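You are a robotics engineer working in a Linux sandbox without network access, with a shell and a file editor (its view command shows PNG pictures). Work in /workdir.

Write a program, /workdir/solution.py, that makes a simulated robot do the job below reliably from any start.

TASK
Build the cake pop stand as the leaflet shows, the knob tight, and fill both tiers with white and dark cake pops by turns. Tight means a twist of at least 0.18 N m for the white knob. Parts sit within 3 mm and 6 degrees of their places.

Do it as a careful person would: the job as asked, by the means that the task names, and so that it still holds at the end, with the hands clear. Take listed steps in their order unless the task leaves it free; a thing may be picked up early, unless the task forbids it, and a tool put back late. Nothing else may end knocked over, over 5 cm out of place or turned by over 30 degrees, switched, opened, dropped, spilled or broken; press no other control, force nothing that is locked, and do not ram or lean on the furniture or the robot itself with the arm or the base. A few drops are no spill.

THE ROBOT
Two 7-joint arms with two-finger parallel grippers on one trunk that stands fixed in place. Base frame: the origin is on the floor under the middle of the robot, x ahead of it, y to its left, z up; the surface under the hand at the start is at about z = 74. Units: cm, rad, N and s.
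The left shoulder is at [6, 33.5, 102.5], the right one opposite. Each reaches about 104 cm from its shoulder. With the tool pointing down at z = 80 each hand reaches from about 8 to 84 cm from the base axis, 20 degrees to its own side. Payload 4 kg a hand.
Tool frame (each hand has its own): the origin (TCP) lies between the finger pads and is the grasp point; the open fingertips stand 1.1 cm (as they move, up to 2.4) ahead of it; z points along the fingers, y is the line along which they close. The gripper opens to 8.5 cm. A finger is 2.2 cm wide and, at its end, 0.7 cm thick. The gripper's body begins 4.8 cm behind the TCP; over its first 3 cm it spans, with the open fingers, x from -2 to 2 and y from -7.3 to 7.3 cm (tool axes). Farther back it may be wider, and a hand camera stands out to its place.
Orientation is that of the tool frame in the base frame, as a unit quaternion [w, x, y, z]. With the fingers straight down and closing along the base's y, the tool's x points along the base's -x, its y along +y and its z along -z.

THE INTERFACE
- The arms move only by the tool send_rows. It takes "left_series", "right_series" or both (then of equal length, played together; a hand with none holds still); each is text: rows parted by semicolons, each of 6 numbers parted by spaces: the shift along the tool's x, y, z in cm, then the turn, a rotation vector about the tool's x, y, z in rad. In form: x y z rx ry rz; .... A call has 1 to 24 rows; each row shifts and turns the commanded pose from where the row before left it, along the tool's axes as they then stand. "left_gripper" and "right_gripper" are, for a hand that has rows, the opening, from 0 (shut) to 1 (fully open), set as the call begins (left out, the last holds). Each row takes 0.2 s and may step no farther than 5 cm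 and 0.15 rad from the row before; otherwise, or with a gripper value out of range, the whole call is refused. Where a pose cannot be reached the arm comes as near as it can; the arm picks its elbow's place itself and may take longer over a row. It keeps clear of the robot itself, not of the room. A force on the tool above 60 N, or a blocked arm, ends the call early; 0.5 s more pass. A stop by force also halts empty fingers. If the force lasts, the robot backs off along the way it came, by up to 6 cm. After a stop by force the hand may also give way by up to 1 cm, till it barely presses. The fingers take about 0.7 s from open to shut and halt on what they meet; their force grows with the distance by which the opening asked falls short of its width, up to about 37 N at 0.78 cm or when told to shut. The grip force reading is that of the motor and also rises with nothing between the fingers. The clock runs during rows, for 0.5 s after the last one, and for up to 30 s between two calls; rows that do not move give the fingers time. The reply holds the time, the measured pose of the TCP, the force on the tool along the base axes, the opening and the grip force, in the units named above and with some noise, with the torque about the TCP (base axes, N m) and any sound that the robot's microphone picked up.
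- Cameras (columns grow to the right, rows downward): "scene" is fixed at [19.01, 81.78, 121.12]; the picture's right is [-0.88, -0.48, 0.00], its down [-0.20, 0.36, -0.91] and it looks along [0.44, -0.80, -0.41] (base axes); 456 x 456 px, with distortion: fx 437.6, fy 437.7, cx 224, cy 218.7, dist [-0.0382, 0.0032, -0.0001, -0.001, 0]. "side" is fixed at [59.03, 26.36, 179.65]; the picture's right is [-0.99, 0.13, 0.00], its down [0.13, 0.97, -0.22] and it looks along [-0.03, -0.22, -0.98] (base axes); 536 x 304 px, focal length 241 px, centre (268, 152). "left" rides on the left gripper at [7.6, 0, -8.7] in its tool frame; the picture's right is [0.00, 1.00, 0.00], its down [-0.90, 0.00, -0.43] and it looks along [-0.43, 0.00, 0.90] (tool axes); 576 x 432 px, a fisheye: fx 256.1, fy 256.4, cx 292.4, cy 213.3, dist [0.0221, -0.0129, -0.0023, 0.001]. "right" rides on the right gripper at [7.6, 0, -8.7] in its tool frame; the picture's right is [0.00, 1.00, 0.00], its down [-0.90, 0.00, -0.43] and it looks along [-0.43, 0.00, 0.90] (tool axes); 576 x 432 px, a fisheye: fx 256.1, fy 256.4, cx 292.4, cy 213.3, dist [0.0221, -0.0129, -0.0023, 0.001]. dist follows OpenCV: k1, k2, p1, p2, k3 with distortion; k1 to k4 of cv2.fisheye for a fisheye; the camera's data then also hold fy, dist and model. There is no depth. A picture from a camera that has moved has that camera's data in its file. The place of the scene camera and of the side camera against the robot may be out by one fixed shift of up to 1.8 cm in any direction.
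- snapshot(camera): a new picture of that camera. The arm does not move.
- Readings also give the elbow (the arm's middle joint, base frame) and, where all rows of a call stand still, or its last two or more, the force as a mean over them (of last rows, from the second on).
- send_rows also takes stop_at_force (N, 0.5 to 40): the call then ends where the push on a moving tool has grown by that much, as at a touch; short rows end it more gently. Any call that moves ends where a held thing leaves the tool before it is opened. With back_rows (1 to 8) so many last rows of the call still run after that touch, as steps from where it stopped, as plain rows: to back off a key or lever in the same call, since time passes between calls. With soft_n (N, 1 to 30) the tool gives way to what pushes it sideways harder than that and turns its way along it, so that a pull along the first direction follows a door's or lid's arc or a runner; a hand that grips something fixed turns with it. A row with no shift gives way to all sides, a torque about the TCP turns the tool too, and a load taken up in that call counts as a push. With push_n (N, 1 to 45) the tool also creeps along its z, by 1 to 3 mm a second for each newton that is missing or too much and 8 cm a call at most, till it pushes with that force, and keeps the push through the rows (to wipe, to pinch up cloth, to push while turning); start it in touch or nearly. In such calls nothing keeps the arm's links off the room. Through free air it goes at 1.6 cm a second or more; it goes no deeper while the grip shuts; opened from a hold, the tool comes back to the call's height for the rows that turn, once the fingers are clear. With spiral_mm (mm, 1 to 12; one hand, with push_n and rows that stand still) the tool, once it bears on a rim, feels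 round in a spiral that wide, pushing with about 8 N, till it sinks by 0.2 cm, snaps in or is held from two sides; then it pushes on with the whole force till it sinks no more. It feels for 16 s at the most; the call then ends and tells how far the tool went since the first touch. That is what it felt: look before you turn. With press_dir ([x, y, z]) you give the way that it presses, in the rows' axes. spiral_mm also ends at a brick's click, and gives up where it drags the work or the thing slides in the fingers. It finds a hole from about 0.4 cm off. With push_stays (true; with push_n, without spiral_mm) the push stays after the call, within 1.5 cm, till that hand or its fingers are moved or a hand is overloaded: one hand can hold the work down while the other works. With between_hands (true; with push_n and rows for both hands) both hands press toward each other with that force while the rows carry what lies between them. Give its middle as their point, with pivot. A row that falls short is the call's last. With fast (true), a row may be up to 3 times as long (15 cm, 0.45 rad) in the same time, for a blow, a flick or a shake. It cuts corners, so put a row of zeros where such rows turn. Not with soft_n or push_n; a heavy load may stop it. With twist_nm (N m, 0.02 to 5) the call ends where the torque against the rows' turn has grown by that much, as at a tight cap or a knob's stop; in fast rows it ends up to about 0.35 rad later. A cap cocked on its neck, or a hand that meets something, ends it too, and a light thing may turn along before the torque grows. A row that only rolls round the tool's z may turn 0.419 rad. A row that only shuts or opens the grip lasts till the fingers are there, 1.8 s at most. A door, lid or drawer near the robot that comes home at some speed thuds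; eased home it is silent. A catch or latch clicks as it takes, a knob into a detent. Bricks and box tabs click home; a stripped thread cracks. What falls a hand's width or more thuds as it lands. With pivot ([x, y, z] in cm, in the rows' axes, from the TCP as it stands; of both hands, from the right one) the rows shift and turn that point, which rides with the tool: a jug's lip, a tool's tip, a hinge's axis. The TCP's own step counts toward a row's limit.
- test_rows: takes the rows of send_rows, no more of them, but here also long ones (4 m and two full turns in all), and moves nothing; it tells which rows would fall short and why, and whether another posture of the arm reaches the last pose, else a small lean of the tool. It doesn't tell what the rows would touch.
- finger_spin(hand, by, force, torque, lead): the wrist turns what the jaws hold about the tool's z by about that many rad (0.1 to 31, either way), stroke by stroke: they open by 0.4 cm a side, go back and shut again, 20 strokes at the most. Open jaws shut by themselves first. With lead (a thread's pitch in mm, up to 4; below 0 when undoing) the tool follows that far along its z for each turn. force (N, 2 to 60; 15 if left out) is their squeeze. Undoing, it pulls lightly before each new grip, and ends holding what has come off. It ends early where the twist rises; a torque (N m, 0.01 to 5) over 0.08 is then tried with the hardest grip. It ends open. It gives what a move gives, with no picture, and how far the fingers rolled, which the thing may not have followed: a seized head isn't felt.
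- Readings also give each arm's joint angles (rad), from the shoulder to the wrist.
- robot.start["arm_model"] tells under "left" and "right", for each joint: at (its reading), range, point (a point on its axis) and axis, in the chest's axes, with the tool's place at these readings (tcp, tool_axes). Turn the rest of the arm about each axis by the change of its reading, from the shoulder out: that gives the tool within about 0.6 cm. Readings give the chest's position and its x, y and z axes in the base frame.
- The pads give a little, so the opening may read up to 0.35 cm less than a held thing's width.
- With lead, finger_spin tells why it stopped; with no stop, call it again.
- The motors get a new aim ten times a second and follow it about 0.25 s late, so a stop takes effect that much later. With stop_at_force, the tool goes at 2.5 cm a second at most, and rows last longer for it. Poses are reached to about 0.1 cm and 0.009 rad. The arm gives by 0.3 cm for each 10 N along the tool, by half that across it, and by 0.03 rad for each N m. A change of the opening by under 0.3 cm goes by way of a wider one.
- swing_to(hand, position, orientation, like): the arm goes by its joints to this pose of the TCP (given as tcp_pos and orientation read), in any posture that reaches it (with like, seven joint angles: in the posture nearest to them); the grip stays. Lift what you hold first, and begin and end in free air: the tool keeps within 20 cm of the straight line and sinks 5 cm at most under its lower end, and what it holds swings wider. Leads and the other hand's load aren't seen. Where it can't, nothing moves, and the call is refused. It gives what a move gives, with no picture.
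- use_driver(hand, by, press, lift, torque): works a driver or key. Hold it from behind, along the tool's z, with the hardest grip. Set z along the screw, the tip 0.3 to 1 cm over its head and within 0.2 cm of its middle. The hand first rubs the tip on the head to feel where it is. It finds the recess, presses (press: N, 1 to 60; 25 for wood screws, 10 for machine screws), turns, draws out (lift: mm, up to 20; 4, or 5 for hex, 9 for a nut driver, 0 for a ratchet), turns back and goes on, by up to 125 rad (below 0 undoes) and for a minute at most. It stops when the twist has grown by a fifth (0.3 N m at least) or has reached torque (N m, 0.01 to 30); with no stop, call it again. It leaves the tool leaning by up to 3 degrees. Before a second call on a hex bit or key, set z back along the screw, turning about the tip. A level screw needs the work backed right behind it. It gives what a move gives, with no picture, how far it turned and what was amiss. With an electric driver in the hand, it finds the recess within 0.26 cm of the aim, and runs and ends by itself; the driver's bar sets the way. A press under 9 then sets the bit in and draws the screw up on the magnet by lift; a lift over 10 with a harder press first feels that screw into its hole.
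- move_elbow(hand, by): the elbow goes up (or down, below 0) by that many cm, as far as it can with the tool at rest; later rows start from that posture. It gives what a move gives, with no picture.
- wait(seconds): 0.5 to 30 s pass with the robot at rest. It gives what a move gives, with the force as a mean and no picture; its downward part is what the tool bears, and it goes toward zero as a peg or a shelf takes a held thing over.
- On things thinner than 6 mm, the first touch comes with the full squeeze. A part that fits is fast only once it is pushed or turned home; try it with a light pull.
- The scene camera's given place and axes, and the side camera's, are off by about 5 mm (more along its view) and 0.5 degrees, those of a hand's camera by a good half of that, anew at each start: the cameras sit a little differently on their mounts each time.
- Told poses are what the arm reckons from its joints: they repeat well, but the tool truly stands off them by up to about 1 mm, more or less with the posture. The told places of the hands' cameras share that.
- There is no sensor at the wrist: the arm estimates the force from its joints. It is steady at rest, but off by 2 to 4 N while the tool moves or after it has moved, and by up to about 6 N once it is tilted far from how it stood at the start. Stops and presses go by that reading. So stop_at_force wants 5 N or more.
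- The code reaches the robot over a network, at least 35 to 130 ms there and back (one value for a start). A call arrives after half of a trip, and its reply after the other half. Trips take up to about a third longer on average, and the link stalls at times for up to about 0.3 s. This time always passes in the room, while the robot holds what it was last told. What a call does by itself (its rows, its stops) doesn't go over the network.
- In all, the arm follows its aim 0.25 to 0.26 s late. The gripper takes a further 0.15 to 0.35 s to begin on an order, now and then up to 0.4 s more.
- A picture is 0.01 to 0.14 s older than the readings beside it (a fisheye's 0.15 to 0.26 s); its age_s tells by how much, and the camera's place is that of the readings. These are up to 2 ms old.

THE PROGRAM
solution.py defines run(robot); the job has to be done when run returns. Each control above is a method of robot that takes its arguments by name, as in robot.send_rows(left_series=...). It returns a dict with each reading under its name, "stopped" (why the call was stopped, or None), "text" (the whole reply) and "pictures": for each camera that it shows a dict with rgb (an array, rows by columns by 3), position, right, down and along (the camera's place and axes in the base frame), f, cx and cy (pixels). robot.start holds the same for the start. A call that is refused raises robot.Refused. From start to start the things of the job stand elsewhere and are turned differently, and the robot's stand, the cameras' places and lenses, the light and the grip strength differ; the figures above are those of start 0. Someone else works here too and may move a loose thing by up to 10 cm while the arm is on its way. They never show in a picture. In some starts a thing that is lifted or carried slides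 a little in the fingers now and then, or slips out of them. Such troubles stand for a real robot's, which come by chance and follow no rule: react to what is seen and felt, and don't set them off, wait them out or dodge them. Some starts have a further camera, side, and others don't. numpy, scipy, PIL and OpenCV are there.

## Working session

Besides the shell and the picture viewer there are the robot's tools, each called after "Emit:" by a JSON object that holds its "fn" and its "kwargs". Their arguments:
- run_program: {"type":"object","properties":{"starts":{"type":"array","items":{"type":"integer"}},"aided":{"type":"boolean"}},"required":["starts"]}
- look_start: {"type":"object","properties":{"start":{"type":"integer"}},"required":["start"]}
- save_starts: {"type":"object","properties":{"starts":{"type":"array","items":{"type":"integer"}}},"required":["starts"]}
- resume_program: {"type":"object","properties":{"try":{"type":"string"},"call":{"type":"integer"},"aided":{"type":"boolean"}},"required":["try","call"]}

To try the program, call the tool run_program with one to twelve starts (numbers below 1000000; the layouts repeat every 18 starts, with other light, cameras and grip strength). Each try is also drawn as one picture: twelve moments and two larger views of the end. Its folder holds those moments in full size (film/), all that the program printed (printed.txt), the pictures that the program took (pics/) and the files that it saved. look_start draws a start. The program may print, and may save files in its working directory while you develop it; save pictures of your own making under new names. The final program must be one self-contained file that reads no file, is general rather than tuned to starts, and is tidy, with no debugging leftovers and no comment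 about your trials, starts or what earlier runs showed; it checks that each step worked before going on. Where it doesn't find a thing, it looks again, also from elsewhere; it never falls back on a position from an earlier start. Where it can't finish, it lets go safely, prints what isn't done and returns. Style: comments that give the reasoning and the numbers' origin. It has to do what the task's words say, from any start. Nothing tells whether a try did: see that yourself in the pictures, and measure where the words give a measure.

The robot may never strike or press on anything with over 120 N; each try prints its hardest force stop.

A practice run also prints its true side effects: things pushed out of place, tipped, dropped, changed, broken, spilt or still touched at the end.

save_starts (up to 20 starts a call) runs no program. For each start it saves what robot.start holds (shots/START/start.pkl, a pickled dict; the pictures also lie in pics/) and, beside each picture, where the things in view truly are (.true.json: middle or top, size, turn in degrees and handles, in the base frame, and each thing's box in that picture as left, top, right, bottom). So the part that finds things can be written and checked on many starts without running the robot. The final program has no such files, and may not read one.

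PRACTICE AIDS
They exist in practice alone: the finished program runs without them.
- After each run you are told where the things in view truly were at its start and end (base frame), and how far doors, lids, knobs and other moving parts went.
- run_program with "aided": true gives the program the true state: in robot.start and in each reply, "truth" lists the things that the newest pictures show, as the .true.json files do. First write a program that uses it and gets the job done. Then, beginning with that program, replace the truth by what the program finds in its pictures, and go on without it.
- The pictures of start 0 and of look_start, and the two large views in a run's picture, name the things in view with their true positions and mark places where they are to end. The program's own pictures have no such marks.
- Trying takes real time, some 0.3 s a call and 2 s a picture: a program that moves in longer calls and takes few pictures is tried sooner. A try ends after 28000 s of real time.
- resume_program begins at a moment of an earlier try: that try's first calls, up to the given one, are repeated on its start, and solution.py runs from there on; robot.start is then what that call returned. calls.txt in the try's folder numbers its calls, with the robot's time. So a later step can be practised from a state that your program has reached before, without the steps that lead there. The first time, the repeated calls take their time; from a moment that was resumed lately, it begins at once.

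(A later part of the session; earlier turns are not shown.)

```bash
cd /workdir; ls; wc -l src/*.py; cat build.sh
```

```text
__pycache__
bak
build.sh
cmp.py
data.py
dev.py
ed.py
kin0.py
layouts.py
lib0.py
mont.py
mot0.py
pics
prof.py
runs
seq.sh
shots
solution.py
src
start0
summ.py
survey_script.py
t_all.py
t_cal.py
t_cal2.py
t_close.py
t_dbg.py
t_feat.py
t_find.py
t_find2.py
t_k.py
t_leaf.py
t_mock.py
t_plan.py
t_pops.py
t_seq.py
t_show.py
t_stat.py
t_why.py
t_y.py
top.py
v
x_survey.py
    73 src/a_base.py
    56 src/b_gripper.py
   234 src/c_view.py
   327 src/d_things.py
    74 src/dev_rec.py
   105 src/e_world.py
   431 src/g_find.py
   188 src/h_arm.py
   316 src/i_plan.py
   494 src/j_job.py
  2298 total
#!/bin/bash
# usage: build.sh [extra files]  -> solution.py
cat src/[a-y]_*.py "$@" > solution.py; python3 -m py_compile solution.py
```

```bash
cd /workdir; cat src/h_arm.py src/i_plan.py
```

```text
# ------------------------------------------------------------------ the arms

# From robot.start['arm_model']: three joints meet in the shoulder and three in the wrist.
SHOULDER = np.array([6.0, 33.5, 102.5])
UPPER_ARM, FOREARM, HAND = 42.07, 31.44, 31.0
STRETCH = 71.3          # shoulder to wrist; the elbow is then still bent by half a radian


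class Pose:
    """One or many poses of a tool: the TCP, and the tool's axes as columns."""

    def __init__(self, tcp, axes):
        self.axes = np.asarray(axes, float)
        self.tcp = np.broadcast_to(tcp, self.axes.shape[:-1]).astype(float)
        self.ahead = self.axes[..., 2]

    def __getitem__(self, index):
        return Pose(self.tcp[index], self.axes[index])

    def __len__(self):
        return len(self.tcp)

    def shifted(self, shift):
        return Pose(self.tcp + shift, self.axes)

    def backed(self, distance):
        return self.shifted(-distance * self.ahead)

    def to_room(self, points):
        return self.tcp[..., None, :] + points @ np.swapaxes(self.axes, -1, -2)

    def to_tool(self, points):
        return (points - self.tcp[..., None, :]) @ self.axes

    def misses(self, other, distance, angle):
        return norm(self.tcp - other.tcp) > distance or norm(turn_vector(self.axes.T @ other.axes)) > angle


def leaning(lean, spin):
    """Tool axes: fingers down and spun about the vertical, then tipped by the rotation vector lean."""
    return turn(lean) @ turn(np.multiply.outer(spin, UP)) @ DOWN


def glide(a, b, extra_turns=0):
    """Poses from a to b, 1.2 cm or 0.045 rad apart: close enough not to skip over a stick."""
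    leans = [shortest_turn(-UP, pose.ahead) for pose in (a, b)]
    spin, end_spin = (bearing(-lean.T @ pose.axes[:, 0]) for lean, pose in zip(leans, (a, b)))
    lean, end_lean = turn_vector(leans)
    whirl = wrap(end_spin - spin) + extra_turns * TAU
    count = int(max(norm(b.tcp - a.tcp) / 1.2, (norm(end_lean - lean) + abs(whirl)) / 0.045)) + 2
    return Pose(np.linspace(a.tcp, b.tcp, count),
                leaning(np.linspace(lean, end_lean, count), np.linspace(spin, spin + whirl, count)))


class Arm:
    def __init__(self, robot, side):
        self.robot, self.side = robot, side
        self.sign = 1 if side == 'left' else -1
        self.shoulder = SHOULDER * [1, self.sign, 1]
        # At home the hand is beside the work and its camera on the far side, which puts
        # the last joint in the middle of its range.
        self.home = Pose([42.0, 38.0 * self.sign, 104.0], leaning(np.zeros(3), np.pi))
        self.mount = np.zeros(6)
        self.held, self.width = None, 0.0       # the thing in the fingers, in the tool's axes, and how wide it is
        self.aim, self.shunned = None, []       # the last pose it went for, and those where something failed
        self.take(robot.start)

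    def take(self, reply):
        def read(name):
            return reply[f'{self.side}_{name}']

        self.pose = Pose(read('tcp_pos'), Rotation.from_quat(np.roll(read('orientation'), -1)).as_matrix())
        self.opening, self.joints = read('grip_width'), np.array(read('joint angles'))
        self.force, self.moment = np.array(read('wrist_force')), np.array(read('moment'))
        stopped = reply.get('stopped')
        if self.held and (self.opening < self.width - 0.8 or 'left the tool' in (stopped or '')):
            kind, self.held = self.held.kind, None
            raise Trouble(f'the {NAMES[kind]} has left the {self.side} hand')
        return stopped

    @property
    def load(self):
        """The held thing, in the room's axes."""
        return self.held.moved(self.pose.axes, self.pose.tcp)

    @load.setter
    def load(self, thing):
        self.held = thing.moved(self.pose.axes.T, -self.pose.tcp @ self.pose.axes)

    def posture(self, poses):
        """The wrist's place and its three joint angles, with the elbow up as the arm likes it."""
        wrist = poses.tcp - HAND * poses.ahead
        way, stretch = unit(wrist - self.shoulder), norm(wrist - self.shoulder)[..., None]
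        along = (UPPER_ARM ** 2 - FOREARM ** 2 + stretch ** 2) / (2 * stretch)
        rise = np.sqrt(np.maximum(UPPER_ARM ** 2 - along ** 2, 1))
        fore = unit((stretch - along) * way - rise * unit(UP - way * way[..., 2:]))
        elbow_axis, bend_axis = unit(np.cross(UP, way)), unit(np.cross(fore, poses.ahead))

        def angle(a, b, about):
            return self.sign * np.arctan2(dot(np.cross(a, b), about), dot(a, b))

        return (wrist, angle(elbow_axis, bend_axis, fore), angle_between(fore, poses.ahead),
                angle(bend_axis, -poses.axes[..., 1], poses.ahead))

    def strain(self, poses):
        """0 where the arm is at ease, about 1 near a limit, and infinite beyond."""
        wrist, roll, bend, twist = self.posture(poses)
        stretch = norm(wrist - self.shoulder)
        # Each with the value up to which it is easy, and its limit.  The limits stay 0.15
        # to 0.3 rad inside the joints' ranges, away from the straight wrist, where the arm
        # loses a freedom, and from the trunk.
        limits = [(stretch, 66, STRETCH), (stretch, 42, 34), (wrist[..., 0], 32, 24), (abs(roll), 1.0, 1.8),
                  (bend, 0.7, 0.35), (bend, 1.6, 1.9), (abs(twist), 1.8, 2.8)]
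        shares = np.array([np.maximum((value - easy) / (limit - easy), 0) for value, easy, limit in limits])
        # Poses within some 3 cm and 25 degrees of a failed one count as hard.
        likeness = [np.exp(np.einsum('...ij,ij', poses.axes, pose.axes) / 0.2 - 15 - (norm(poses.tcp - pose.tcp) / 3) ** 2)
                    for pose in self.shunned]
        return np.where(shares > 1, np.inf, shares ** 2).sum(0) + 2 * sum(likeness)

    def within_reach(self, poses):
        """The poses, drawn level toward the shoulder where they are too far from it."""
        way = poses.tcp - HAND * poses.ahead - self.shoulder
        level = way * [1, 1, 0]
        excess = norm(level) - np.sqrt((STRETCH + 0.3) ** 2 - way[..., 2] ** 2)
        return poses.shifted(-unit(level) * np.maximum(excess, 0)[..., None])

    def rows(self, poses, pace):
        """Rows through these poses, of at most `pace` cm and 0.14 rad."""
        rows, last = [], self.pose
        for pose in poses:
            spin = turn_vector(last.axes.T @ pose.axes)
            count = int(max(norm(pose.tcp - last.tcp) / pace, norm(spin) / 0.14)) + 1
            for i in range(count):
                axes = last.axes @ turn(spin * i / count)
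                rows.append([*(pose.tcp - last.tcp) @ axes / count, *spin / count])
            last = pose
        return rows

    def series(self, rows):
        return {f'{self.side}_series': ';'.join(' '.join(f'{value:.5f}' for value in row) for row in rows)}

    def send(self, rows, **options):
        """Returns why the arm stopped early, or None."""
        for first in range(0, len(rows), 24):
            stopped = self.take(self.robot.send_rows(**self.series(rows[first:first + 24]), **options))
            if stopped:
                return stopped

    def follow(self, poses, pace=4.0):
        """Through free air.  Two still rows let the arm settle before a picture."""
        stopped = self.send(self.rows(poses, pace) + still(2))
        if stopped:
            raise Trouble(f'the {self.side} arm was stopped: {stopped}')

    def feel(self, pose, force, pace=0.4):
        """Slowly to a pose; tells whether a touch stopped it."""
        return bool(self.send(self.rows([pose], pace), stop_at_force=force))

    def grip(self, opening):
        self.send(still(2), **{f'{self.side}_gripper': opening / OPEN})

    def let_go(self, opening):
        self.held = None
        self.grip(opening)

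    def aimed(self, goal):
        """The pose, turned least from the present one, that brings the held thing to the goal."""
        load = self.load
        rotation = shortest_turn(load.axis, goal.axis)
        if load.kind == 'tier':
            rotation = turn(UP * wrap(bearing(goal.spoke) - bearing(rotation @ load.spoke), TAU / 4)) @ rotation
        return Pose(goal.origin - rotation @ (load.origin - self.pose.tcp), rotation @ self.pose.axes)

    def swing_home(self):
        """By the joints, which also undoes a wound-up wrist or a flipped shoulder."""
        orientation = np.roll(Rotation.from_matrix(self.home.axes).as_quat(), 1)
        self.take(self.robot.swing_to(hand=self.side, position=self.home.tcp.tolist(), orientation=orientation.tolist(),
                                      like=[0.0, 0.2, 0.0, 1.7, 0.0, 1.25, 0.0]))

    def look(self):
        picture = self.robot.snapshot(camera=self.side)['pictures'][self.side]
        return View(picture, self.side, self.pose.tcp, self.opening, self.mount)


def still(count):
    return [[0.0] * 6] * count


# ------------------------------------------------------------------ planning

# Ways to take a thing in ever tighter places: how far above the usual place the fingers stay
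# (as a share of the grip's depth) and how far to the side of it, how much wider than the
# thing they open, and what that costs in safety.  The last suits straight walls alone.
STYLES = np.array([(0.0, 0.0, 1.8, 0.0), (0.27, 0.0, 1.8, 0.3), (0.27, 0.0, 0.8, 1.2), (0.27, 0.5, 0.9, 2.0),
                   (0.27, -0.5, 0.9, 2.0), (0.5, 0.0, 0.8, 2.2), (1.1, 0.0, 1.2, 4.0)])
HOVER = 6.0         # from here the camera checks a thing before the fingers go round it
RELEASE = 1.0       # the fingers let go by this much
RELAY_COST = 3.0    # of setting a thing down on the way, to take it anew


class Holds:
    """Ways for a thing to sit in the fingers: its origin and its frame in the tool's axes.

    The fingers close on `width`, `depth` behind their tips and `along` the thing's axis.
    The axis is pitched from the tool's z toward the camera, and yawed toward a finger.
    """

    def __init__(self, width, depth, alongs, pitches, yaws=(0,)):
        along, pitch, yaw = np.array(list(itertools.product(alongs, np.radians(pitches), np.radians(yaws)))).T
        aims = np.column_stack([np.cos(yaw) * np.sin(pitch), np.sin(yaw), np.cos(yaw) * np.cos(pitch)])
        self.width, self.depth, self.frames = width, depth, shortest_turn(UP, aims)
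        self.origins = (fingertip(width) - depth) * UP - along[:, None] * aims
        self.costs = np.minimum(pitch ** 2 * np.where(pitch < 0, 1.5, 1), 2.5) + 2 * yaw ** 2

    @classmethod
    def of(cls, arm):
        """The one hold that an arm has."""
        holds = cls(arm.width, 0, [0], [0])
        holds.origins, holds.frames = arm.held.origin[None], arm.held.frame[None]
        return holds

    def poses(self, thing, count):
        """The tool's poses for each hold, in `count` even steps round the thing's axis."""
        spins = turn(np.multiply.outer(np.arange(count) * TAU / count, UP))
        axes = thing.frame @ spins @ np.swapaxes(self.frames, 1, 2)[:, None]
        return Pose(thing.origin - np.einsum('hsij,hj->hsi', axes, self.origins), axes)


PITCHES = (0, 15, 30, 45, 60, -15, -30, -45, -60)
# The hub is only 2 cm high and the collar 1.2 cm.  A stick that is pitched away from the
# camera by 20 to 55 degrees hides behind its ball; one that lies is 82 degrees from plumb.
HOLDS = {'column': Holds(3.0, 1.1, [1.2], PITCHES + (90,)), 'tier': Holds(2.8, 1.1, [0.6], PITCHES),
         'collar': Holds(2.2, 0.5, [0.4], PITCHES + (90,)), 'knob': Holds(2.9, 1.1, [1.3], PITCHES + (90, 135))}
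HOLDS['white'] = HOLDS['dark'] = Holds(
    2 * BALL_RADIUS, 1.1, [0], (0, 15, 30, 42, 54, 66, 82, 100, -15, -66, -82, -100, -115, -130), 
    (0, 20, -20, 40, -40, 55, -55))
# Where there is no room for the fingers beside its ball, a pop is fetched out by its stick.
STICK_HOLDS = Holds(2 * STICK_RADIUS, 0.7, [3.2, 4.5, 6.5], (67, 82, 97, 112, -67, -82, -97, -112, -127))


def unease(poses, boxes, obstacles):
    """The cost of coming near things: slight at 1 cm, and infinite within what the cameras may err by."""
    if not len(poses):
        return np.zeros(0)
    gaps = gripper_gaps(poses, boxes, obstacles)
    return np.where(gaps < 0.12, np.inf, 4 * np.exp(-abs(gaps) / 0.3)).sum(1)


def jaws(width, spare):
    """All that the fingers sweep as they shut on a thing."""
    tip = fingertip(width)
    swept = [[-PAD_HALF_WIDTH, -(width + spare) / 2, tip - 3.75], [PAD_HALF_WIDTH, (width + spare) / 2, tip]]
    return np.concatenate([gripper_boxes(width + spare), [swept]])


class Bulk:
    """What of a thing the fingers have to keep off: the tier's disc, and a pop's stick or its ball."""

    def __init__(self, thing, holds):
        self.thing = thing
        if holds is STICK_HOLDS:
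            self.spheres = beads(thing.origin, BALL_RADIUS)
        elif thing.is_pop:
            self.spheres = beads(thing.at(np.geomspace(1.7, STICK_LENGTH, 16)), STICK_RADIUS)
        else:
            self.spheres = beads([])

    def gap(self, points):
        if self.thing.kind != 'tier':
            return np.full(points.shape[:-1], np.inf)
        start, *size = self.thing.cylinders()[1]
        return cylinder_gap(points, self.thing.at(start), self.thing.axis, *size)

    def beads(self):
        return self.spheres


def rise_of(thing, world):
    """How far a thing has to move straight up or down to be free of its place."""
    hole = world.hole_of(thing)
    if hole:
        return hole.depth + 1.8
    return ROD_TOP + 1.4 - thing.end[2] if world.on_rod(thing) else 2.5


def as_let_go(thing):
    """A thing that is to lie is let go level and 0.2 cm over the table, which leaves room for the fingers."""
    return thing if thing.upright else Thing(thing.kind, thing.origin + 0.2 * UP, thing.axis * [1, 1, 0])


class Stances:
    """For each arm and hold, the best pose in which to take a thing where it is, or to leave it there."""

    def __init__(self, world, arms, thing, holds, taking, without=()):
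        self.arms, self.thing, self.holds, self.rise = arms, thing, holds, rise_of(thing, world)
        self.obstacles = world.obstacles(thing, *without)
        poses = holds.poses(thing if taking else as_let_go(thing), 4 if thing.kind == 'tier' and not taking else 24)
        stops = poses, poses.backed(HOVER if taking else 4.0), poses.shifted(self.rise * UP)
        costs = np.array([np.max([arm.strain(stop) for stop in stops], 0) for arm in arms])
        # Beyond 70 degrees of lean the forearm, which isn't modelled, would come too low.
        lean = angle_between(poses.ahead, -UP)
        costs += np.where(lean > np.radians(70), np.inf, 0.5 * lean ** 2)
        if thing.kind == 'knob' and world.on_rod(thing):
            # To be spun it has to sit along the tool's axis, with the last joint in the middle of its range.
            costs += [np.where(lean > 0.25, np.inf, arm.posture(poses)[3] ** 2) for arm in arms]
        alive = np.isfinite(costs).any(0)
        crowding, self.styles = np.full(alive.shape, np.inf), np.zeros(alive.shape, int)
        crowding[alive], self.styles[alive] = (self.taking if taking else self.leaving)(poses[alive])
        costs += crowding
        self.poses, self.spins, self.costs = poses, costs.argmin(-1), costs.min(-1)

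    def taking(self, poses):
        thing, width = self.thing, self.holds.width
        best, styles = np.full(len(poses), np.inf), np.zeros(len(poses), int)
        for style, (_, _, spare, extra) in enumerate(STYLES[:-1] if thing.is_pop else STYLES):
            styled = self.styled(poses, style)
            cost = np.where(best > extra + 0.5, extra, np.inf)
            # Most poses fail at the table, which is quick to test.
            for boxes, obstacles in ((jaws(width, spare), self.obstacles[:1]), (jaws(width, spare), self.obstacles[1:]),
                                     (gripper_boxes(width), [Bulk(thing, self.holds)])):
                alive = np.isfinite(cost)
                cost[alive] += unease(styled[alive], boxes, obstacles)
            styles[cost < best], best = style, np.minimum(best, cost)
        return self.with_way_in(best, poses), styles

    def leaving(self, poses):
        return self.with_way_in(unease(poses, gripper_boxes(self.holds.width + RELEASE), self.obstacles), poses), 0

    def with_way_in(self, costs, poses):
        """The costs, raised where the way in or out is tighter than the place itself."""
        for passing in (poses.backed(3.0), poses.backed(HOVER), *(poses.shifted(s * self.rise * UP) for s in (0.5, 1))):
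            alive = np.isfinite(costs)
            costs[alive] = np.maximum(costs[alive], unease(passing[alive], gripper_boxes(self.holds.width), self.obstacles))
        return costs

    def styled(self, poses, style):
        higher, aside = STYLES[style, :2]
        return poses.shifted(higher * self.holds.depth * UP + aside * poses.axes[..., 0])

    def pose(self, arm, hold):
        """The pose, and how much wider than the thing the fingers open."""
        index = hold, self.spins[arm, hold]
        return self.styled(self.poses[index], self.styles[index]), STYLES[self.styles[index], 2]


class Move:
    """The best way to take a thing from one place to another in one hold."""

    def __init__(self, source, target):
        costs = source.costs + target.costs + source.holds.costs
        arm, hold = np.unravel_index(costs.argmin(), costs.shape)
        self.arm, self.cost, self.thing, self.goal = source.arms[arm], costs.min(), source.thing, target.thing
        self.width, (self.pose, self.spare) = source.holds.width, source.pose(arm, hold)
        self.dbg = source.holds.frames[hold][:, 2], source.styles[hold, source.spins[arm, hold]]


def standing_in(hole, colour):
    return Thing(colour, hole.ball)


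def rests(world, thing):
    """Where a thing could wait to be taken anew: on free table near the robot, or in the block."""
    others = world.obstacles(thing)[1:]
    spots = np.array(list(itertools.product(range(42, 76, 2), range(-44, 50, 2), [TABLE + 1.0])))
    free = np.minimum.reduce([other.gap(spots) for other in others])
    merit = np.minimum(free - 10, 0) - 0.03 * norm(spots - thing.origin) - 0.08 * abs(spots[:, 0] - 55)
    chosen = []
    for spot in spots[np.argsort(-merit)]:
        if len(chosen) < 3 and all(norm(spot - other) > 15 for other in chosen):
            chosen.append(spot)
    places = []
    for spot in chosen:
        if not thing.is_pop:
            places.append(Thing(thing.kind, at_height(spot, TABLE + thing.length)))
        # A part that lies the wrong way round, or stands on its head, is turned by way of its side.
        if thing.is_pop or thing.kind != 'tier' and not thing.upright:
            slope = (BALL_RADIUS - STICK_RADIUS) / STICK_LENGTH * thing.is_pop
            places += [Thing(thing.kind, at_height(spot, TABLE + thing.radius) - 2 * way, way - slope * UP)
                       for way in heading(np.radians([-100, -50, 0, 50, 100]))]
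    places = [place for place in places if min(other.gap(place.beads()[:, :3]).min() for other in others) > 2]
    spare_holes = [hole for hole in world.holes() if not hole.colour and not world.pop_in(hole)]
    return places + [standing_in(hole, thing.kind) for hole in spare_holes if thing.is_pop]


def relay(world, arms, source, target):
    """The first move of the best way by a rest, and the cost of both moves."""
    thing, best = source.thing, (None, np.inf)
    places = rests(world, thing)
    by_stick = [Stances(world, arms, thing, STICK_HOLDS, True)] if thing.is_pop else []
    for place in places:
        again = None
        for start in [source] + by_stick * (not world.hole_of(place)):
            if np.min(start.costs + start.holds.costs) + RELAY_COST > best[1]:
                continue
            first = Move(start, Stances(world, arms, place, start.holds, False, [thing]))
            if first.cost + RELAY_COST < best[1]:
                again = again or Stances(world, arms, place, source.holds, True, [thing])
                then = Move(again, target).cost if target else np.min(again.costs + again.holds.costs)
                # A rest from which the goal is still out of reach is better than no move at all.
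                best = min(best, (first, first.cost + RELAY_COST + min(then, 30)), key=lambda pair: pair[1])
    return best


def plan(world, arms, things, goal):
    """The next move toward getting one of the things to the goal, or None."""
    holds = HOLDS[goal.kind]
    target = Stances(world, arms, goal, holds, False)
    sources = [Stances(world, arms, thing, holds, True) for thing in things]
    moves = [Move(source, target) for source in sources]
    # Pops that lie about fit few holes directly, so they go first where they do.
    best = min(moves, key=lambda move: move.cost + RELAY_COST * bool(world.hole_of(move.thing)))
    if best.cost < 7:
        return best
    options = [(move, move.cost) for move in moves] + [relay(world, arms, source, target) for source in sources]
    best, cost = min(options, key=lambda pair: pair[1])
    return best if np.isfinite(cost) else None


def pressing_pose(world, arm):
    """Where a shut hand can hold the foot down, leaning well away from the rod and from the other hand."""
    toward = bearing(arm.shoulder - world.foot.middle)
    # Between the holes, and far enough in that the push doesn't tip the foot.
    sides = [side for side in world.foot.yaw + np.arange(12) * TAU / 12 if abs(wrap(side - toward)) < 1.5]
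    side, lean, spin = np.array(list(itertools.product(sides, np.radians([45, 55]), np.arange(24) * TAU / 24))).T
    axes = leaning(np.cross(UP, heading(side)) * lean[:, None], spin)
    tips = Pose(np.zeros(3), axes).to_room(np.vstack([box_corners(box) for box in finger_boxes(0.0)]))
    lowest = tips[np.arange(len(tips)), tips[..., 2].argmin(1)]
    poses = Pose(world.foot.centre(FOOT_TOP) + 7.6 * heading(side) - fingertip(0) * axes[..., 2], axes)
    poses = poses.shifted((FOOT_TOP - poses.tcp[:, 2:] - lowest[:, 2:]) * UP)
    others = [obstacle for obstacle in world.obstacles() if obstacle is not world.foot]
    # The pads' flat end bears better than a corner, and the side of the arm's own shoulder is freest.
    costs = arm.strain(poses) + unease(poses, gripper_boxes(0.0), others) + wrap(side - toward) ** 2
    costs += arm.strain(poses.backed(HOVER)) + 2 * abs(axes[:, 2, 1])
    if not np.isfinite(costs.min()):
        raise Trouble(f'the {arm.side} hand has no room to hold the foot')
    return poses[costs.argmin()]


class OtherHand:
    """The hand that isn't moving, as an obstacle."""

    def __init__(self, arm):
        self.pose, self.boxes = arm.pose, gripper_boxes(arm.opening)

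    def gap(self, points):
        local = (points - self.pose.tcp) @ self.pose.axes
        return box_gaps(local, self.boxes)

    def beads(self):
        return beads(self.pose.to_room(np.vstack([box_edges(box, 4.0) for box in self.boxes[-5:]])))


class Clutter:
    """The layer over the table in which someone may have moved things."""

    def gap(self, points):
        return points[..., 2] - (CUP_TOP - 1.5)

    def beads(self):
        return beads([])


def route(arm, goal, obstacles):
    """Legs of a free path to a pose: up, across and down, no higher than need be."""
    boxes = gripper_boxes(arm.opening)

    def gaps(*legs):
        return np.min([gripper_gaps(arm.within_reach(leg), boxes, obstacles, arm.held).min(0) for leg in legs], 0)

    # The way out and the way in may be as tight as the ends are, and want 1 cm to spare where they can have it.
    ends = gaps(arm.pose[None], goal[None])

    def lack(*legs):
        return max(np.max(np.minimum(ends, 1.0) - 0.1 - gaps(*legs)), 0)

    def from_under(pose):
        """A leaning hand may have to back out from under something before it can rise."""
        best, least = pose, lack(glide(pose, pose.shifted(14 * UP)))
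        for backed in (pose.backed(distance) for distance in (2, 4, 7)):
            shortfall = lack(glide(pose, backed), glide(backed, backed.shifted(14 * UP))) if least else 0
            if shortfall < least - 0.05:
                best, least = backed, shortfall
        return best

    start, end = from_under(arm.pose), from_under(goal)
    # The wrist has to turn the way that keeps its last joint in range.
    extra_turns = min((0, 1, -1), key=lambda turns: abs(np.unwrap(arm.posture(glide(start, end, turns))[3])).max())
    options = []
    for height in max(start.tcp[2], end.tcp[2]) + np.arange(0, 35, 2.5):
        top_start, top_end = (Pose(at_height(pose.tcp, height), pose.axes) for pose in (start, end))
        up, over, down = glide(start, top_start), glide(top_start, top_end, extra_turns), glide(top_end, end)
        # The quick way across wants 2.5 cm to spare.
        spare = gaps(over).min()
        if not arm.held and norm(top_end.tcp - top_start.tcp) > 8:
            spare = min(spare, max(gripper_gaps(over, boxes, [Clutter()]).min(), 2.0))
        options.append((max(lack(up, down), 0.2 * (2.5 - spare)), [glide(arm.pose, start), up, over, down, glide(end, goal)]))
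        if options[-1][0] <= 0 or height > 110:
            break
    legs = min(options, key=lambda option: option[0])[1]
    if np.any(gaps(*legs) < np.minimum(ends - 0.15, 0.1)):
        raise Trouble(f'there is no free way for the {arm.side} hand')
    return [arm.within_reach(leg) for leg in legs if leg[0].misses(leg[-1], 0.02, 0.002) or len(leg) > 2]
```

```bash
cd /workdir; cat src/j_job.py
```

```text
# ------------------------------------------------------------------ the job

# Where each hand looks from, as x, y to its own side, z and forward lean.  With a lean of
# CAMERA_TILT the camera looks straight down.  All are above the finished stand.
LOOKOUTS = [(42, 38, 100, 0), (42, 12, 100, 0), (71, 12, 97, CAMERA_TILT), (71, 38, 97, CAMERA_TILT),
            (49, 38, 97, CAMERA_TILT), (49, 12, 97, CAMERA_TILT)]
TOUCH = 9.0             # N; the force reading is off by up to 4 N while the tool moves
THREAD_PITCH = 1.25     # mm, that of an M8 rod
KNOB_ENTRY = 0.38       # the knob goes this far onto the rod before the threads meet
FULL_WIND = (ROD_TOP - KNOB_ENTRY - SEATS['knob']) / (THREAD_PITCH / 10) * TAU      # from there to its seat, in rad
TIGHT = 0.3             # N m: the 0.18 asked for, and the 0.1 by which the reading ripples
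MOST_TROUBLES = 14


class Job:
    def __init__(self, robot):
        self.robot, self.world = robot, World()
        self.arms = [Arm(robot, side) for side in ('left', 'right')]
        self.calibrated = False
        self.surveyed = False       # nothing has been touched since the last survey
        self.mishaps = 0            # troubles with the thing that is now in hand
        self.wound = 0.0            # how far the knob has been screwed on

    def other(self, arm):
        return self.arms[arm is self.arms[0]]

    def holder(self):
        return next((arm for arm in self.arms if arm.held), None)

    # -------------------------------------------------------------- getting about

    def go(self, arm, pose):
        arm.aim = pose
        legs = route(arm, pose, self.world.obstacles() + [OtherHand(self.other(arm))])
        # Every third pose makes a row, and a repeated one keeps the arm from cutting the corner.
        arm.follow([leg[i] for leg in legs for i in [*range(3, len(leg), 3), -1, -1]][:-1])
        if legs and arm.pose.misses(legs[-1][-1], 0.5, 0.04):
            raise Trouble(f'the {arm.side} arm fell short')

    def go_home(self, arm):
        if not arm.pose.misses(arm.home, 1.0, 0.1):
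            return
        try:
            self.go(arm, arm.home)
        except Trouble:
            # A swing sinks by up to 5 cm, so it begins that far above the finished stand.
            arm.feel(arm.within_reach(Pose(at_height(arm.pose.tcp, arm.home.tcp[2]), arm.pose.axes)), 20, 2.0)
            arm.swing_home()

    # -------------------------------------------------------------- looking

    def lookout(self, arm, x, y, z, lean):
        # A held thing hangs below the hand.
        overhang = max(arm.held.beads()[:, 2].max() - 2, 0) if arm.held else 0
        self.go(arm, arm.within_reach(Pose([x, y, z + overhang], leaning([0, -lean, 0], np.pi))))
        view = arm.look()
        if arm.held:
            hide_thing(view, arm.load)
        return view

    def calibrate(self, arm, views):
        """The pads at two openings tell where the camera sits on the hand."""
        self.go(arm, Pose([49, 25 * arm.sign, 97], arm.pose.axes))
        arm.grip(3.0)
        arm.mount = fit_mount([views[0], views[-1], arm.look()]).values
        for view in views:
            view.set_mount(arm.mount)

    def look_round(self):
        views = []
        for arm in sorted(self.arms, key=lambda arm: not arm.pose.misses(arm.home, 1.0, 0.1)):
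            self.go_home(self.other(arm))
            if not arm.held:
                # The fingers open only where they can't brush anything.
                self.go(arm, Pose(np.array(LOOKOUTS[0][:3]) * [1, arm.sign, 1], arm.home.axes))
                arm.grip(OPEN)
            own = [self.lookout(arm, x, y * arm.sign, z, lean) for x, y, z, lean in LOOKOUTS]
            if not self.calibrated:
                self.calibrate(arm, own)
            views += own
        self.calibrated = True
        return views

    def survey(self):
        """Finds everything anew."""
        views, world = self.look_round(), self.world
        foot, block, tier, leaflet = find_wood(views)
        if not foot:
            raise Trouble('the foot is not in sight')
        # The foot looks the same every 60 degrees, but the colours of its holes don't.
        yaw = world.foot.yaw + wrap(foot.yaw - world.foot.yaw, TAU / 6) if world.foot else foot.yaw
        world.foot, world.block, world.leaflet = Foot(*foot.middle[:2], yaw), block, leaflet or world.leaflet
        world.tray, world.cup, world.things = find_tray(views), find_cup(views) or world.cup, []
        in_hand = [arm.held.kind for arm in self.arms if arm.held]
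        loose = [kind for kind in PARTS if kind not in world.built + in_hand]
        for kind in sorted(loose, key=lambda kind: kind != 'tier'):
            part = tier if kind == 'tier' else find_part(kind, views, world)
            if kind == world.next_part():
                # A part that slipped out of the fingers may have gone down the rod by itself.
                part = find_on_rod(kind, views, world) or part
            if part and world.on_rod(part) and kind != 'knob':
                world.built.append(kind)
            elif part:
                world.things.append(part)
        if 'tier' in world.built:
            face = world.foot.centre(TIER_TOP)
            hole = hole_pattern_yaw(near_views(views, face), face, TIER_HOLE_RING, 4)
            world.tier_turn += wrap(hole - world.foot.yaw - world.tier_turn, TAU / 4)
        world.things += find_pops(views, world)
        print('   survey', world.foot.values.round(2), '%.0f' % np.degrees(world.tier_turn), world.built, ' '.join(t.kind[:3] + ('' if not world.hole_of(t) else ':' + world.hole_of(t).owner[0]) for t in world.things))
        self.surveyed = True

    def look_at_load(self, arm):
        """A picture in which the held thing has been measured and then masked."""
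        view = arm.look()
        load = sight_held(arm, view)
        if not load:
            kind = arm.held.kind
            if arm.opening < 1:     # a stick is too thin for the opening to tell whether it is there
                arm.held = None
            raise Trouble(f'the {NAMES[kind]} does not show in the fingers')
        arm.load = load.is_pop and arm.width > 1 and sight_stick(load, view) or load
        hide_thing(view, arm.load)
        return view

    def sight_foot(self, view):
        foot = sight_slab(self.world.foot, view, self.world)
        if not foot:
            raise Trouble('the foot is not where it was')
        self.world.foot = foot

    # -------------------------------------------------------------- taking

    def reach(self, move):
        """Puts the open fingers round a thing; returns it as last seen, or None if the move has to be planned anew."""
        arm, world, thing, pose = move.arm, self.world, move.thing, move.pose
        if arm.opening < move.width + move.spare:
            self.go(arm, pose.backed(HOVER))
            arm.grip(move.width + move.spare)
        else:
            arm.grip(move.width + move.spare)
            self.go(arm, pose.backed(HOVER))
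        self.surveyed = False
        for distance in (1.5, 0.0):
            seen = resight(thing, arm.look(), world)
            if not seen or angle_between(seen.axis, thing.axis) > 0.2:
                arm.follow([pose.backed(HOVER)], 1.0)
                if not seen:
                    raise Trouble(f'the {NAMES[thing.kind]} is not where it was')
                world.things[world.things.index(move.thing)] = seen
                return None
            rotation = turn(UP * wrap(bearing(seen.axis) - bearing(thing.axis)) * (not thing.upright))
            pose, thing = Pose(seen.origin + rotation @ (pose.tcp - thing.origin), rotation @ pose.axes), seen
            arm.follow([pose.backed(4.5 if distance else 1.5)], 1.0)
            if arm.feel(pose.backed(distance), TOUCH):
                arm.follow([pose.backed(HOVER)], 1.0)
                raise Trouble(f'the fingers met something on the way to the {NAMES[thing.kind]}')
        return thing

    def take(self, move):
        """Tells whether the thing is in hand."""
        arm, world = move.arm, self.world
        self.go_home(self.other(arm))
        thing = self.reach(move)
        if not thing:
            return False
        arm.grip(0.0)
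        print('   opening', arm.opening)
        # The pads give by up to 0.35 cm.
        if not -0.45 < arm.opening - move.width < 0.3:
            closed = arm.opening
            arm.grip(move.width + move.spare)
            arm.follow([arm.pose.backed(4.0)], 1.0)
            raise Trouble(f'the fingers closed to {closed:.1f} cm on the {NAMES[thing.kind]}')
        rise = rise_of(thing, world)
        world.things.remove(move.thing)
        # The fingers have centred it.
        gripped = thing.at((arm.pose.tcp - thing.origin) @ thing.axis * (move.width < 1))
        sideways = arm.pose.axes[:, 1]
        arm.load, arm.width = thing.moved(np.eye(3), sideways * ((arm.pose.tcp - gripped) @ sideways)), move.width
        self.mishaps = 0
        arm.follow([arm.pose.shifted(rise * UP)], 0.8)
        return True

    # -------------------------------------------------------------- putting

    def bring(self, arm, goal):
        """To just above the goal; returns a picture from there in which the held thing has been measured."""
        for _ in range(3):
            stances = Stances(self.world, [arm], goal, Holds.of(arm), False)
            if not np.isfinite(stances.costs.min()):
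                raise Trouble(f'the {NAMES[goal.kind]} does not fit its place as it is held')
            self.go(arm, stances.pose(0, 0)[0].shifted(stances.rise * UP))
            before, view = arm.load, self.look_at_load(arm)
            if angle_between(before.axis, arm.load.axis) < 0.12 and norm(before.origin - arm.load.origin) < 0.5:
                return view
        raise Trouble(f'the {NAMES[goal.kind]} keeps shifting in the fingers')

    def sink(self, arm, floor, slack):
        """Straight down till the held thing's lower end touches; returns how far above `floor` that was.

        It goes `slack` past the floor.  Friction on the way can pass for a touch, so a stop
        short of the floor is tried again, harder.
        """
        for force in (TOUCH, 2 * TOUCH):
            start = arm.load.end[2]
            touched = arm.feel(arm.pose.shifted((floor - slack - start) * UP), force, 0.3 if start < floor + 4 else 0.5)
            print('   sink %.2f' % (arm.load.end[2] - floor), touched, arm.force)
            if not floor + 0.4 < arm.load.end[2] < start - 0.9:
                break
        return arm.load.end[2] - floor

    def release(self, arm, thing):
        """Lets go, backs off and looks whether the thing has stayed."""
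        arm.let_go(arm.width + RELEASE)
        arm.follow([arm.pose.backed(4.0)], 1.0)
        seen = resight(thing, arm.look(), self.world)
        if not seen:
            raise Trouble(f'the {NAMES[thing.kind]} did not stay where it was put')
        return seen

    def lay(self, arm, goal):
        """The held thing onto the table."""
        self.bring(arm, goal)
        arm.feel(arm.aimed(as_let_go(goal)), TOUCH)
        self.world.things.append(self.release(arm, goal))

    def plant(self, arm, hole):
        """The held pop into a hole."""
        world, kind = self.world, arm.held.kind
        view = self.bring(arm, standing_in(hole, kind))
        if hole.colour:
            self.sight_foot(view)
        else:
            world.block = sight_slab(world.block, view, world) or world.block
        hole = next(other for other in world.holes() if (other.owner, other.index) == (hole.owner, hole.index))

        def tip_at(point):
            return arm.aimed(Thing(kind, point + STICK_LENGTH * UP))

        # The stick would hide the hole, so both are measured while the tip shows beside it.
        # Seen in one picture and so close together, they share the camera's errors.
        sight = unit(arm.load.end - view.position)
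        sides = sorted(0.85 * unit(np.cross([sight, -sight], UP)), key=lambda side: side @ (hole.mouth - world.foot.middle))
        poses = [tip_at(hole.mouth + side + 0.7 * sight / sight[2]) for side in sides] + [tip_at(hole.mouth + 1.2 * UP)]
        boxes = gripper_boxes(arm.opening)
        arm.follow([next((pose for pose in poses if gripper_gaps(pose[None], boxes, world.obstacles()).min() > 0.3), poses[-1])], 0.6)
        mouth = sight_hole(hole, self.look_at_load(arm))
        mouth = hole.mouth if mouth is None else mouth
        for _ in range(4):
            arm.follow([tip_at(mouth + 0.5 * UP)], 0.5)
            short = self.sink(arm, mouth[2] - hole.depth, 0.8)
            if abs(short) < 0.55:
                world.things.append(self.release(arm, standing_in(hole, kind)))
                return
            # A tip that stands beside the hole is as high as its mouth, and then one picture tells where it is.
            view = arm.look()
            pop = short > hole.depth - 0.7 and sight_stick(arm.load, view)
            arm.follow([arm.pose.shifted((mouth[2] + 0.7 - min(arm.load.end[2], mouth[2])) * UP)], 0.6) if not pop else None
            if not pop:
                break
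            sight = pop.end - view.position
            arm.load = pop.moved(np.eye(3), sight * (mouth[2] - pop.end[2]) / sight[2])
            print('   missed by', (arm.load.end - mouth).round(2))
            arm.follow([arm.pose.shifted(0.9 * UP)], 0.5)
        raise Trouble(f'the stick does not go into the hole in the {hole.owner}')

    def onto_rod(self, arm, entry):
        """The held part over the rod's tip, by `entry` cm."""
        kind = arm.held.kind

        def at_depth(depth):
            return arm.aimed(self.world.seat(kind).moved(np.eye(3), (ROD_TOP - depth - SEATS[kind]) * UP))

        self.sight_foot(self.bring(arm, self.world.seat(kind)))
        arm.follow([at_depth(-0.8)], 0.5)
        self.sight_foot(self.look_at_load(arm))
        arm.follow([at_depth(-0.4)], 0.5)
        touched = arm.feel(at_depth(entry + 0.1), TOUCH, 0.2)
        print('   entry %.2f' % (ROD_TOP - arm.load.end[2]), touched, arm.force)
        if ROD_TOP - arm.load.end[2] < min(entry - 0.15, 0.6):
            r = arm.send(still(4), push_n=8, spiral_mm=4, press_dir=arm.held.axis.tolist())
            print('   spiral %.2f' % (ROD_TOP - arm.load.end[2]), r, arm.force)

    def lift_off_rod(self, arm):
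        arm.feel(arm.pose.shifted((ROD_TOP + 1.4 - arm.load.end[2]) * UP), 20, 0.5)

    def stack(self, arm):
        """The held part down the rod to its seat."""
        kind = arm.held.kind
        self.onto_rod(arm, 1.0)
        if ROD_TOP - arm.load.end[2] < 0.4 or self.sink(arm, SEATS[kind], 0.05) > 0.4:
            self.lift_off_rod(arm)
            raise Trouble(f'the {NAMES[kind]} does not go down the rod')
        self.release(arm, self.world.seat(kind))
        self.world.built.append(kind)

    # -------------------------------------------------------------- the knob

    def hold_foot(self, arm):
        pose = pressing_pose(self.world, arm)
        arm.grip(0.0)
        self.go(arm, pose.backed(HOVER))
        arm.follow([pose.backed(1.0).shifted(0.3 * UP), pose.shifted(0.7 * UP)], 1.0)
        if not arm.feel(pose.shifted(-0.7 * UP), 6, 0.2):
            arm.follow([pose.backed(HOVER)], 1.0)
            raise Trouble('the foot is not where it was')
        arm.send(still(6), push_n=25, push_stays=True, press_dir=(-UP @ arm.pose.axes).tolist())
        print('   press', (arm.pose.tcp - pose.tcp).round(2), arm.force)

    def start_thread(self, arm):
        """The held knob onto the rod, and far enough round that it no longer lifts off."""
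        self.onto_rod(arm, KNOB_ENTRY)
        rows = [[0, 0, 0, *0.14 * arm.held.axis]] * 17
        arm.send(rows, pivot=arm.held.origin.tolist(), push_n=6, press_dir=arm.held.axis.tolist())
        print('   turned %.2f' % (ROD_TOP - arm.load.end[2]), arm.force)
        knob = Thing('knob', self.world.foot.centre(ROD_TOP - KNOB_ENTRY + PARTS['knob'][1]))
        seated = arm.pose
        caught = arm.feel(arm.pose.shifted(0.7 * UP), TOUCH, 0.15)
        print('   pulled %.2f' % (ROD_TOP - arm.load.end[2]), caught, arm.force)
        arm.feel(seated, TOUCH, 0.15)
        self.wound = 0.14 * len(rows)
        self.world.things.append(self.release(arm, knob))

    def tighten(self, arm):
        """Spins the knob on the rod down, till a slow turn with the hardest grip confirms the twist."""
        world = self.world
        knob = next(filter(world.on_rod, world.things))
        stances = Stances(world, [arm], knob, HOLDS['knob'], True)
        move = Move(stances, stances)
        if not np.isfinite(move.cost) or not self.reach(move):
            raise Trouble(f'the {arm.side} hand cannot get at the knob')
        try:
            for _ in range(7):
                reply = self.robot.finger_spin(hand=arm.side, by=12, force=20, torque=TIGHT, lead=THREAD_PITCH)
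                stopped = arm.take(reply)
                self.wound += abs(reply.get('fingers rolled', 0))
                print('   spin', stopped, '%.1f' % self.wound, arm.pose.tcp - knob.origin, arm.joints[6])
                if not stopped and self.wound < FULL_WIND + 6:
                    continue
                arm.grip(0.0)
                if arm.opening < move.width - 0.8:
                    raise Trouble('the knob is no longer between the fingers')
                before = arm.moment[2]
                stopped = arm.send([[0, 0, 0, 0, 0, 0.05]] * 7, twist_nm=TIGHT)
                print('   twist', stopped, before, arm.moment[2])
                if 'torque' in (stopped or ''):
                    break
            else:
                raise Trouble('the knob does not get tight')
        finally:
            arm.grip(move.width + move.spare)
            arm.follow([arm.pose.backed(5.0)], 1.0)
        if self.wound < FULL_WIND - 10:
            raise Trouble('the knob binds before it is down')
        world.things.remove(knob)
        world.built.append('knob')

    def screw_on(self, arm):
        """The stand would turn along with the knob, so the other hand holds it down."""
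        helper = self.other(arm)
        self.surveyed = False
        self.hold_foot(helper)
        try:
            if arm.held:
                self.start_thread(arm)
            self.tighten(arm)
        finally:
            # Its aim lies 0.8 cm deeper than it stands, for the push.
            lifted = helper.pose.shifted(2.2 * UP)
            helper.follow([lifted, lifted, lifted.backed(HOVER)], 0.8)

    # -------------------------------------------------------------- what comes next

    def put(self, arm, goal):
        self.go_home(self.other(arm))
        self.surveyed = False
        hole = self.world.hole_of(goal)
        if hole:
            self.plant(arm, hole)
        elif not self.world.on_rod(goal):
            self.lay(arm, goal)
        elif goal.kind == 'knob':
            self.screw_on(arm)
        else:
            self.stack(arm)

    def wanted(self):
        """The places that the leaflet's next step fills."""
        world = self.world
        if world.next_part():
            return [world.seat(world.next_part())]
        holes = [hole for hole in world.holes() if hole.colour and not world.filled(hole)]
        # The far holes go first, so that no hand has to reach over a pop that it has set.
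        return [standing_in(hole, hole.colour) for hole in sorted(holes, key=lambda hole: -hole.mouth[0])
                if hole.owner == holes[0].owner and not world.pop_in(hole)]

    def goal_for(self, arm, rest=False):
        """Where the thing that is still in hand after a trouble can go."""
        wanted = [goal for goal in self.wanted() if goal.kind == arm.held.kind and arm.width > 1 and not rest]
        places = [place for place in rests(self.world, arm.load) if not (self.mishaps and self.world.hole_of(place))]
        for goals in (wanted, places):
            costs = [Stances(self.world, [arm], goal, Holds.of(arm), False).costs.min() for goal in goals]
            if np.isfinite(min(costs, default=np.inf)):
                return goals[np.argmin(costs)]
        raise Trouble(f'there is no place for the {NAMES[arm.held.kind]}')

    def set_aside(self, thing):
        return relay(self.world, self.arms, Stances(self.world, self.arms, thing, HOLDS[thing.kind], True), None)[0]

    def next_move(self):
        world, goals = self.world, self.wanted()
        spare = [thing for thing in world.things if not (world.hole_of(thing) and world.filled(world.hole_of(thing)))]
        # What lies on the stand, or stands in a wrong hole, would be in the way.
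        stand = [world.foot] + [world.seat(kind) for kind in world.built]
        for thing in spare:
            points = thing.beads()[:, :3]
            if points[:, 2].max() > FOOT_TOP and min(solid.gap(points).min() for solid in stand) < 0.8:
                move = self.set_aside(thing)
                if move:
                    return move
        for goal in goals:
            things = [thing for thing in spare if thing.kind == goal.kind]
            move = things and plan(world, self.arms, things, goal)
            if move:
                return move
        # What is needed can't be got at, so a neighbour of it has to make room.
        needed = [thing for thing in spare if thing.kind in [goal.kind for goal in goals]]
        neighbours = [other for other in spare for thing in needed
                      if other is not thing and other.gap(thing.beads()[:, :3]).min() < 5]
        return next(filter(None, map(self.set_aside, neighbours)), None)

    def step(self):
        """One move; tells whether there was any to make."""
        world, arm = self.world, self.holder()
        if arm:
            self.put(arm, self.goal_for(arm, self.mishaps > 2))
        elif any(map(world.on_rod, world.things)):
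            costs = Stances(world, self.arms, next(filter(world.on_rod, world.things)), HOLDS['knob'], True).costs
            self.screw_on(self.arms[costs.min(1).argmin()])
        else:
            move = self.next_move()
            if not move:
                return False
            u = move.dbg[0]
            print(move.thing.kind, move.thing.origin.round(1), '->', move.goal.origin.round(1), move.arm.side, 'pitch %.0f yaw %.0f style %d cost %.1f' % (np.degrees(np.arctan2(u[0], u[2])), np.degrees(np.arcsin(u[1])), move.dbg[1], move.cost))
            if self.take(move):
                self.put(move.arm, move.goal)
        return True

    def work(self):
        """Move by move.  After a trouble, and before it believes that nothing is left to do, it looks round."""
        for arm in self.arms:
            arm.swing_home()
        troubles, doubt = 0, True
        for _ in range(70):
            try:
                if doubt:
                    self.survey()
                doubt = not self.step()
                if doubt and self.surveyed:
                    break
            except (Trouble, self.robot.Refused) as trouble:
                print(f'Trouble: {trouble}.')
                troubles, doubt, self.mishaps = troubles + 1, True, self.mishaps + 1
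                for arm in self.arms:
                    if arm.aim and arm.aim is not arm.home:
                        arm.shunned.append(arm.aim)
                if troubles > MOST_TROUBLES:
                    break

    def finish(self):
        """Puts down what is still in hand, takes the hands away and tells what isn't done."""
        arm, world = self.holder(), self.world
        try:
            if arm:
                self.put(arm, self.goal_for(arm, True))
        except (Trouble, self.robot.Refused) as trouble:
            print(f'Trouble: {trouble}.')
        for arm in self.arms:
            self.go_home(arm)
        undone = [f'the {NAMES[kind]}' for kind in PARTS if kind not in world.built]
        if world.foot:
            undone += [f'a {NAMES[hole.colour]} in the {hole.owner}' for hole in world.holes()
                       if hole.colour and not world.filled(hole)]
        print('Not done: ' + ', '.join(undone) + '.' if undone else 'The stand is built and filled.')


def run(robot):
    job = Job(robot)
    job.work()
    job.finish()
```

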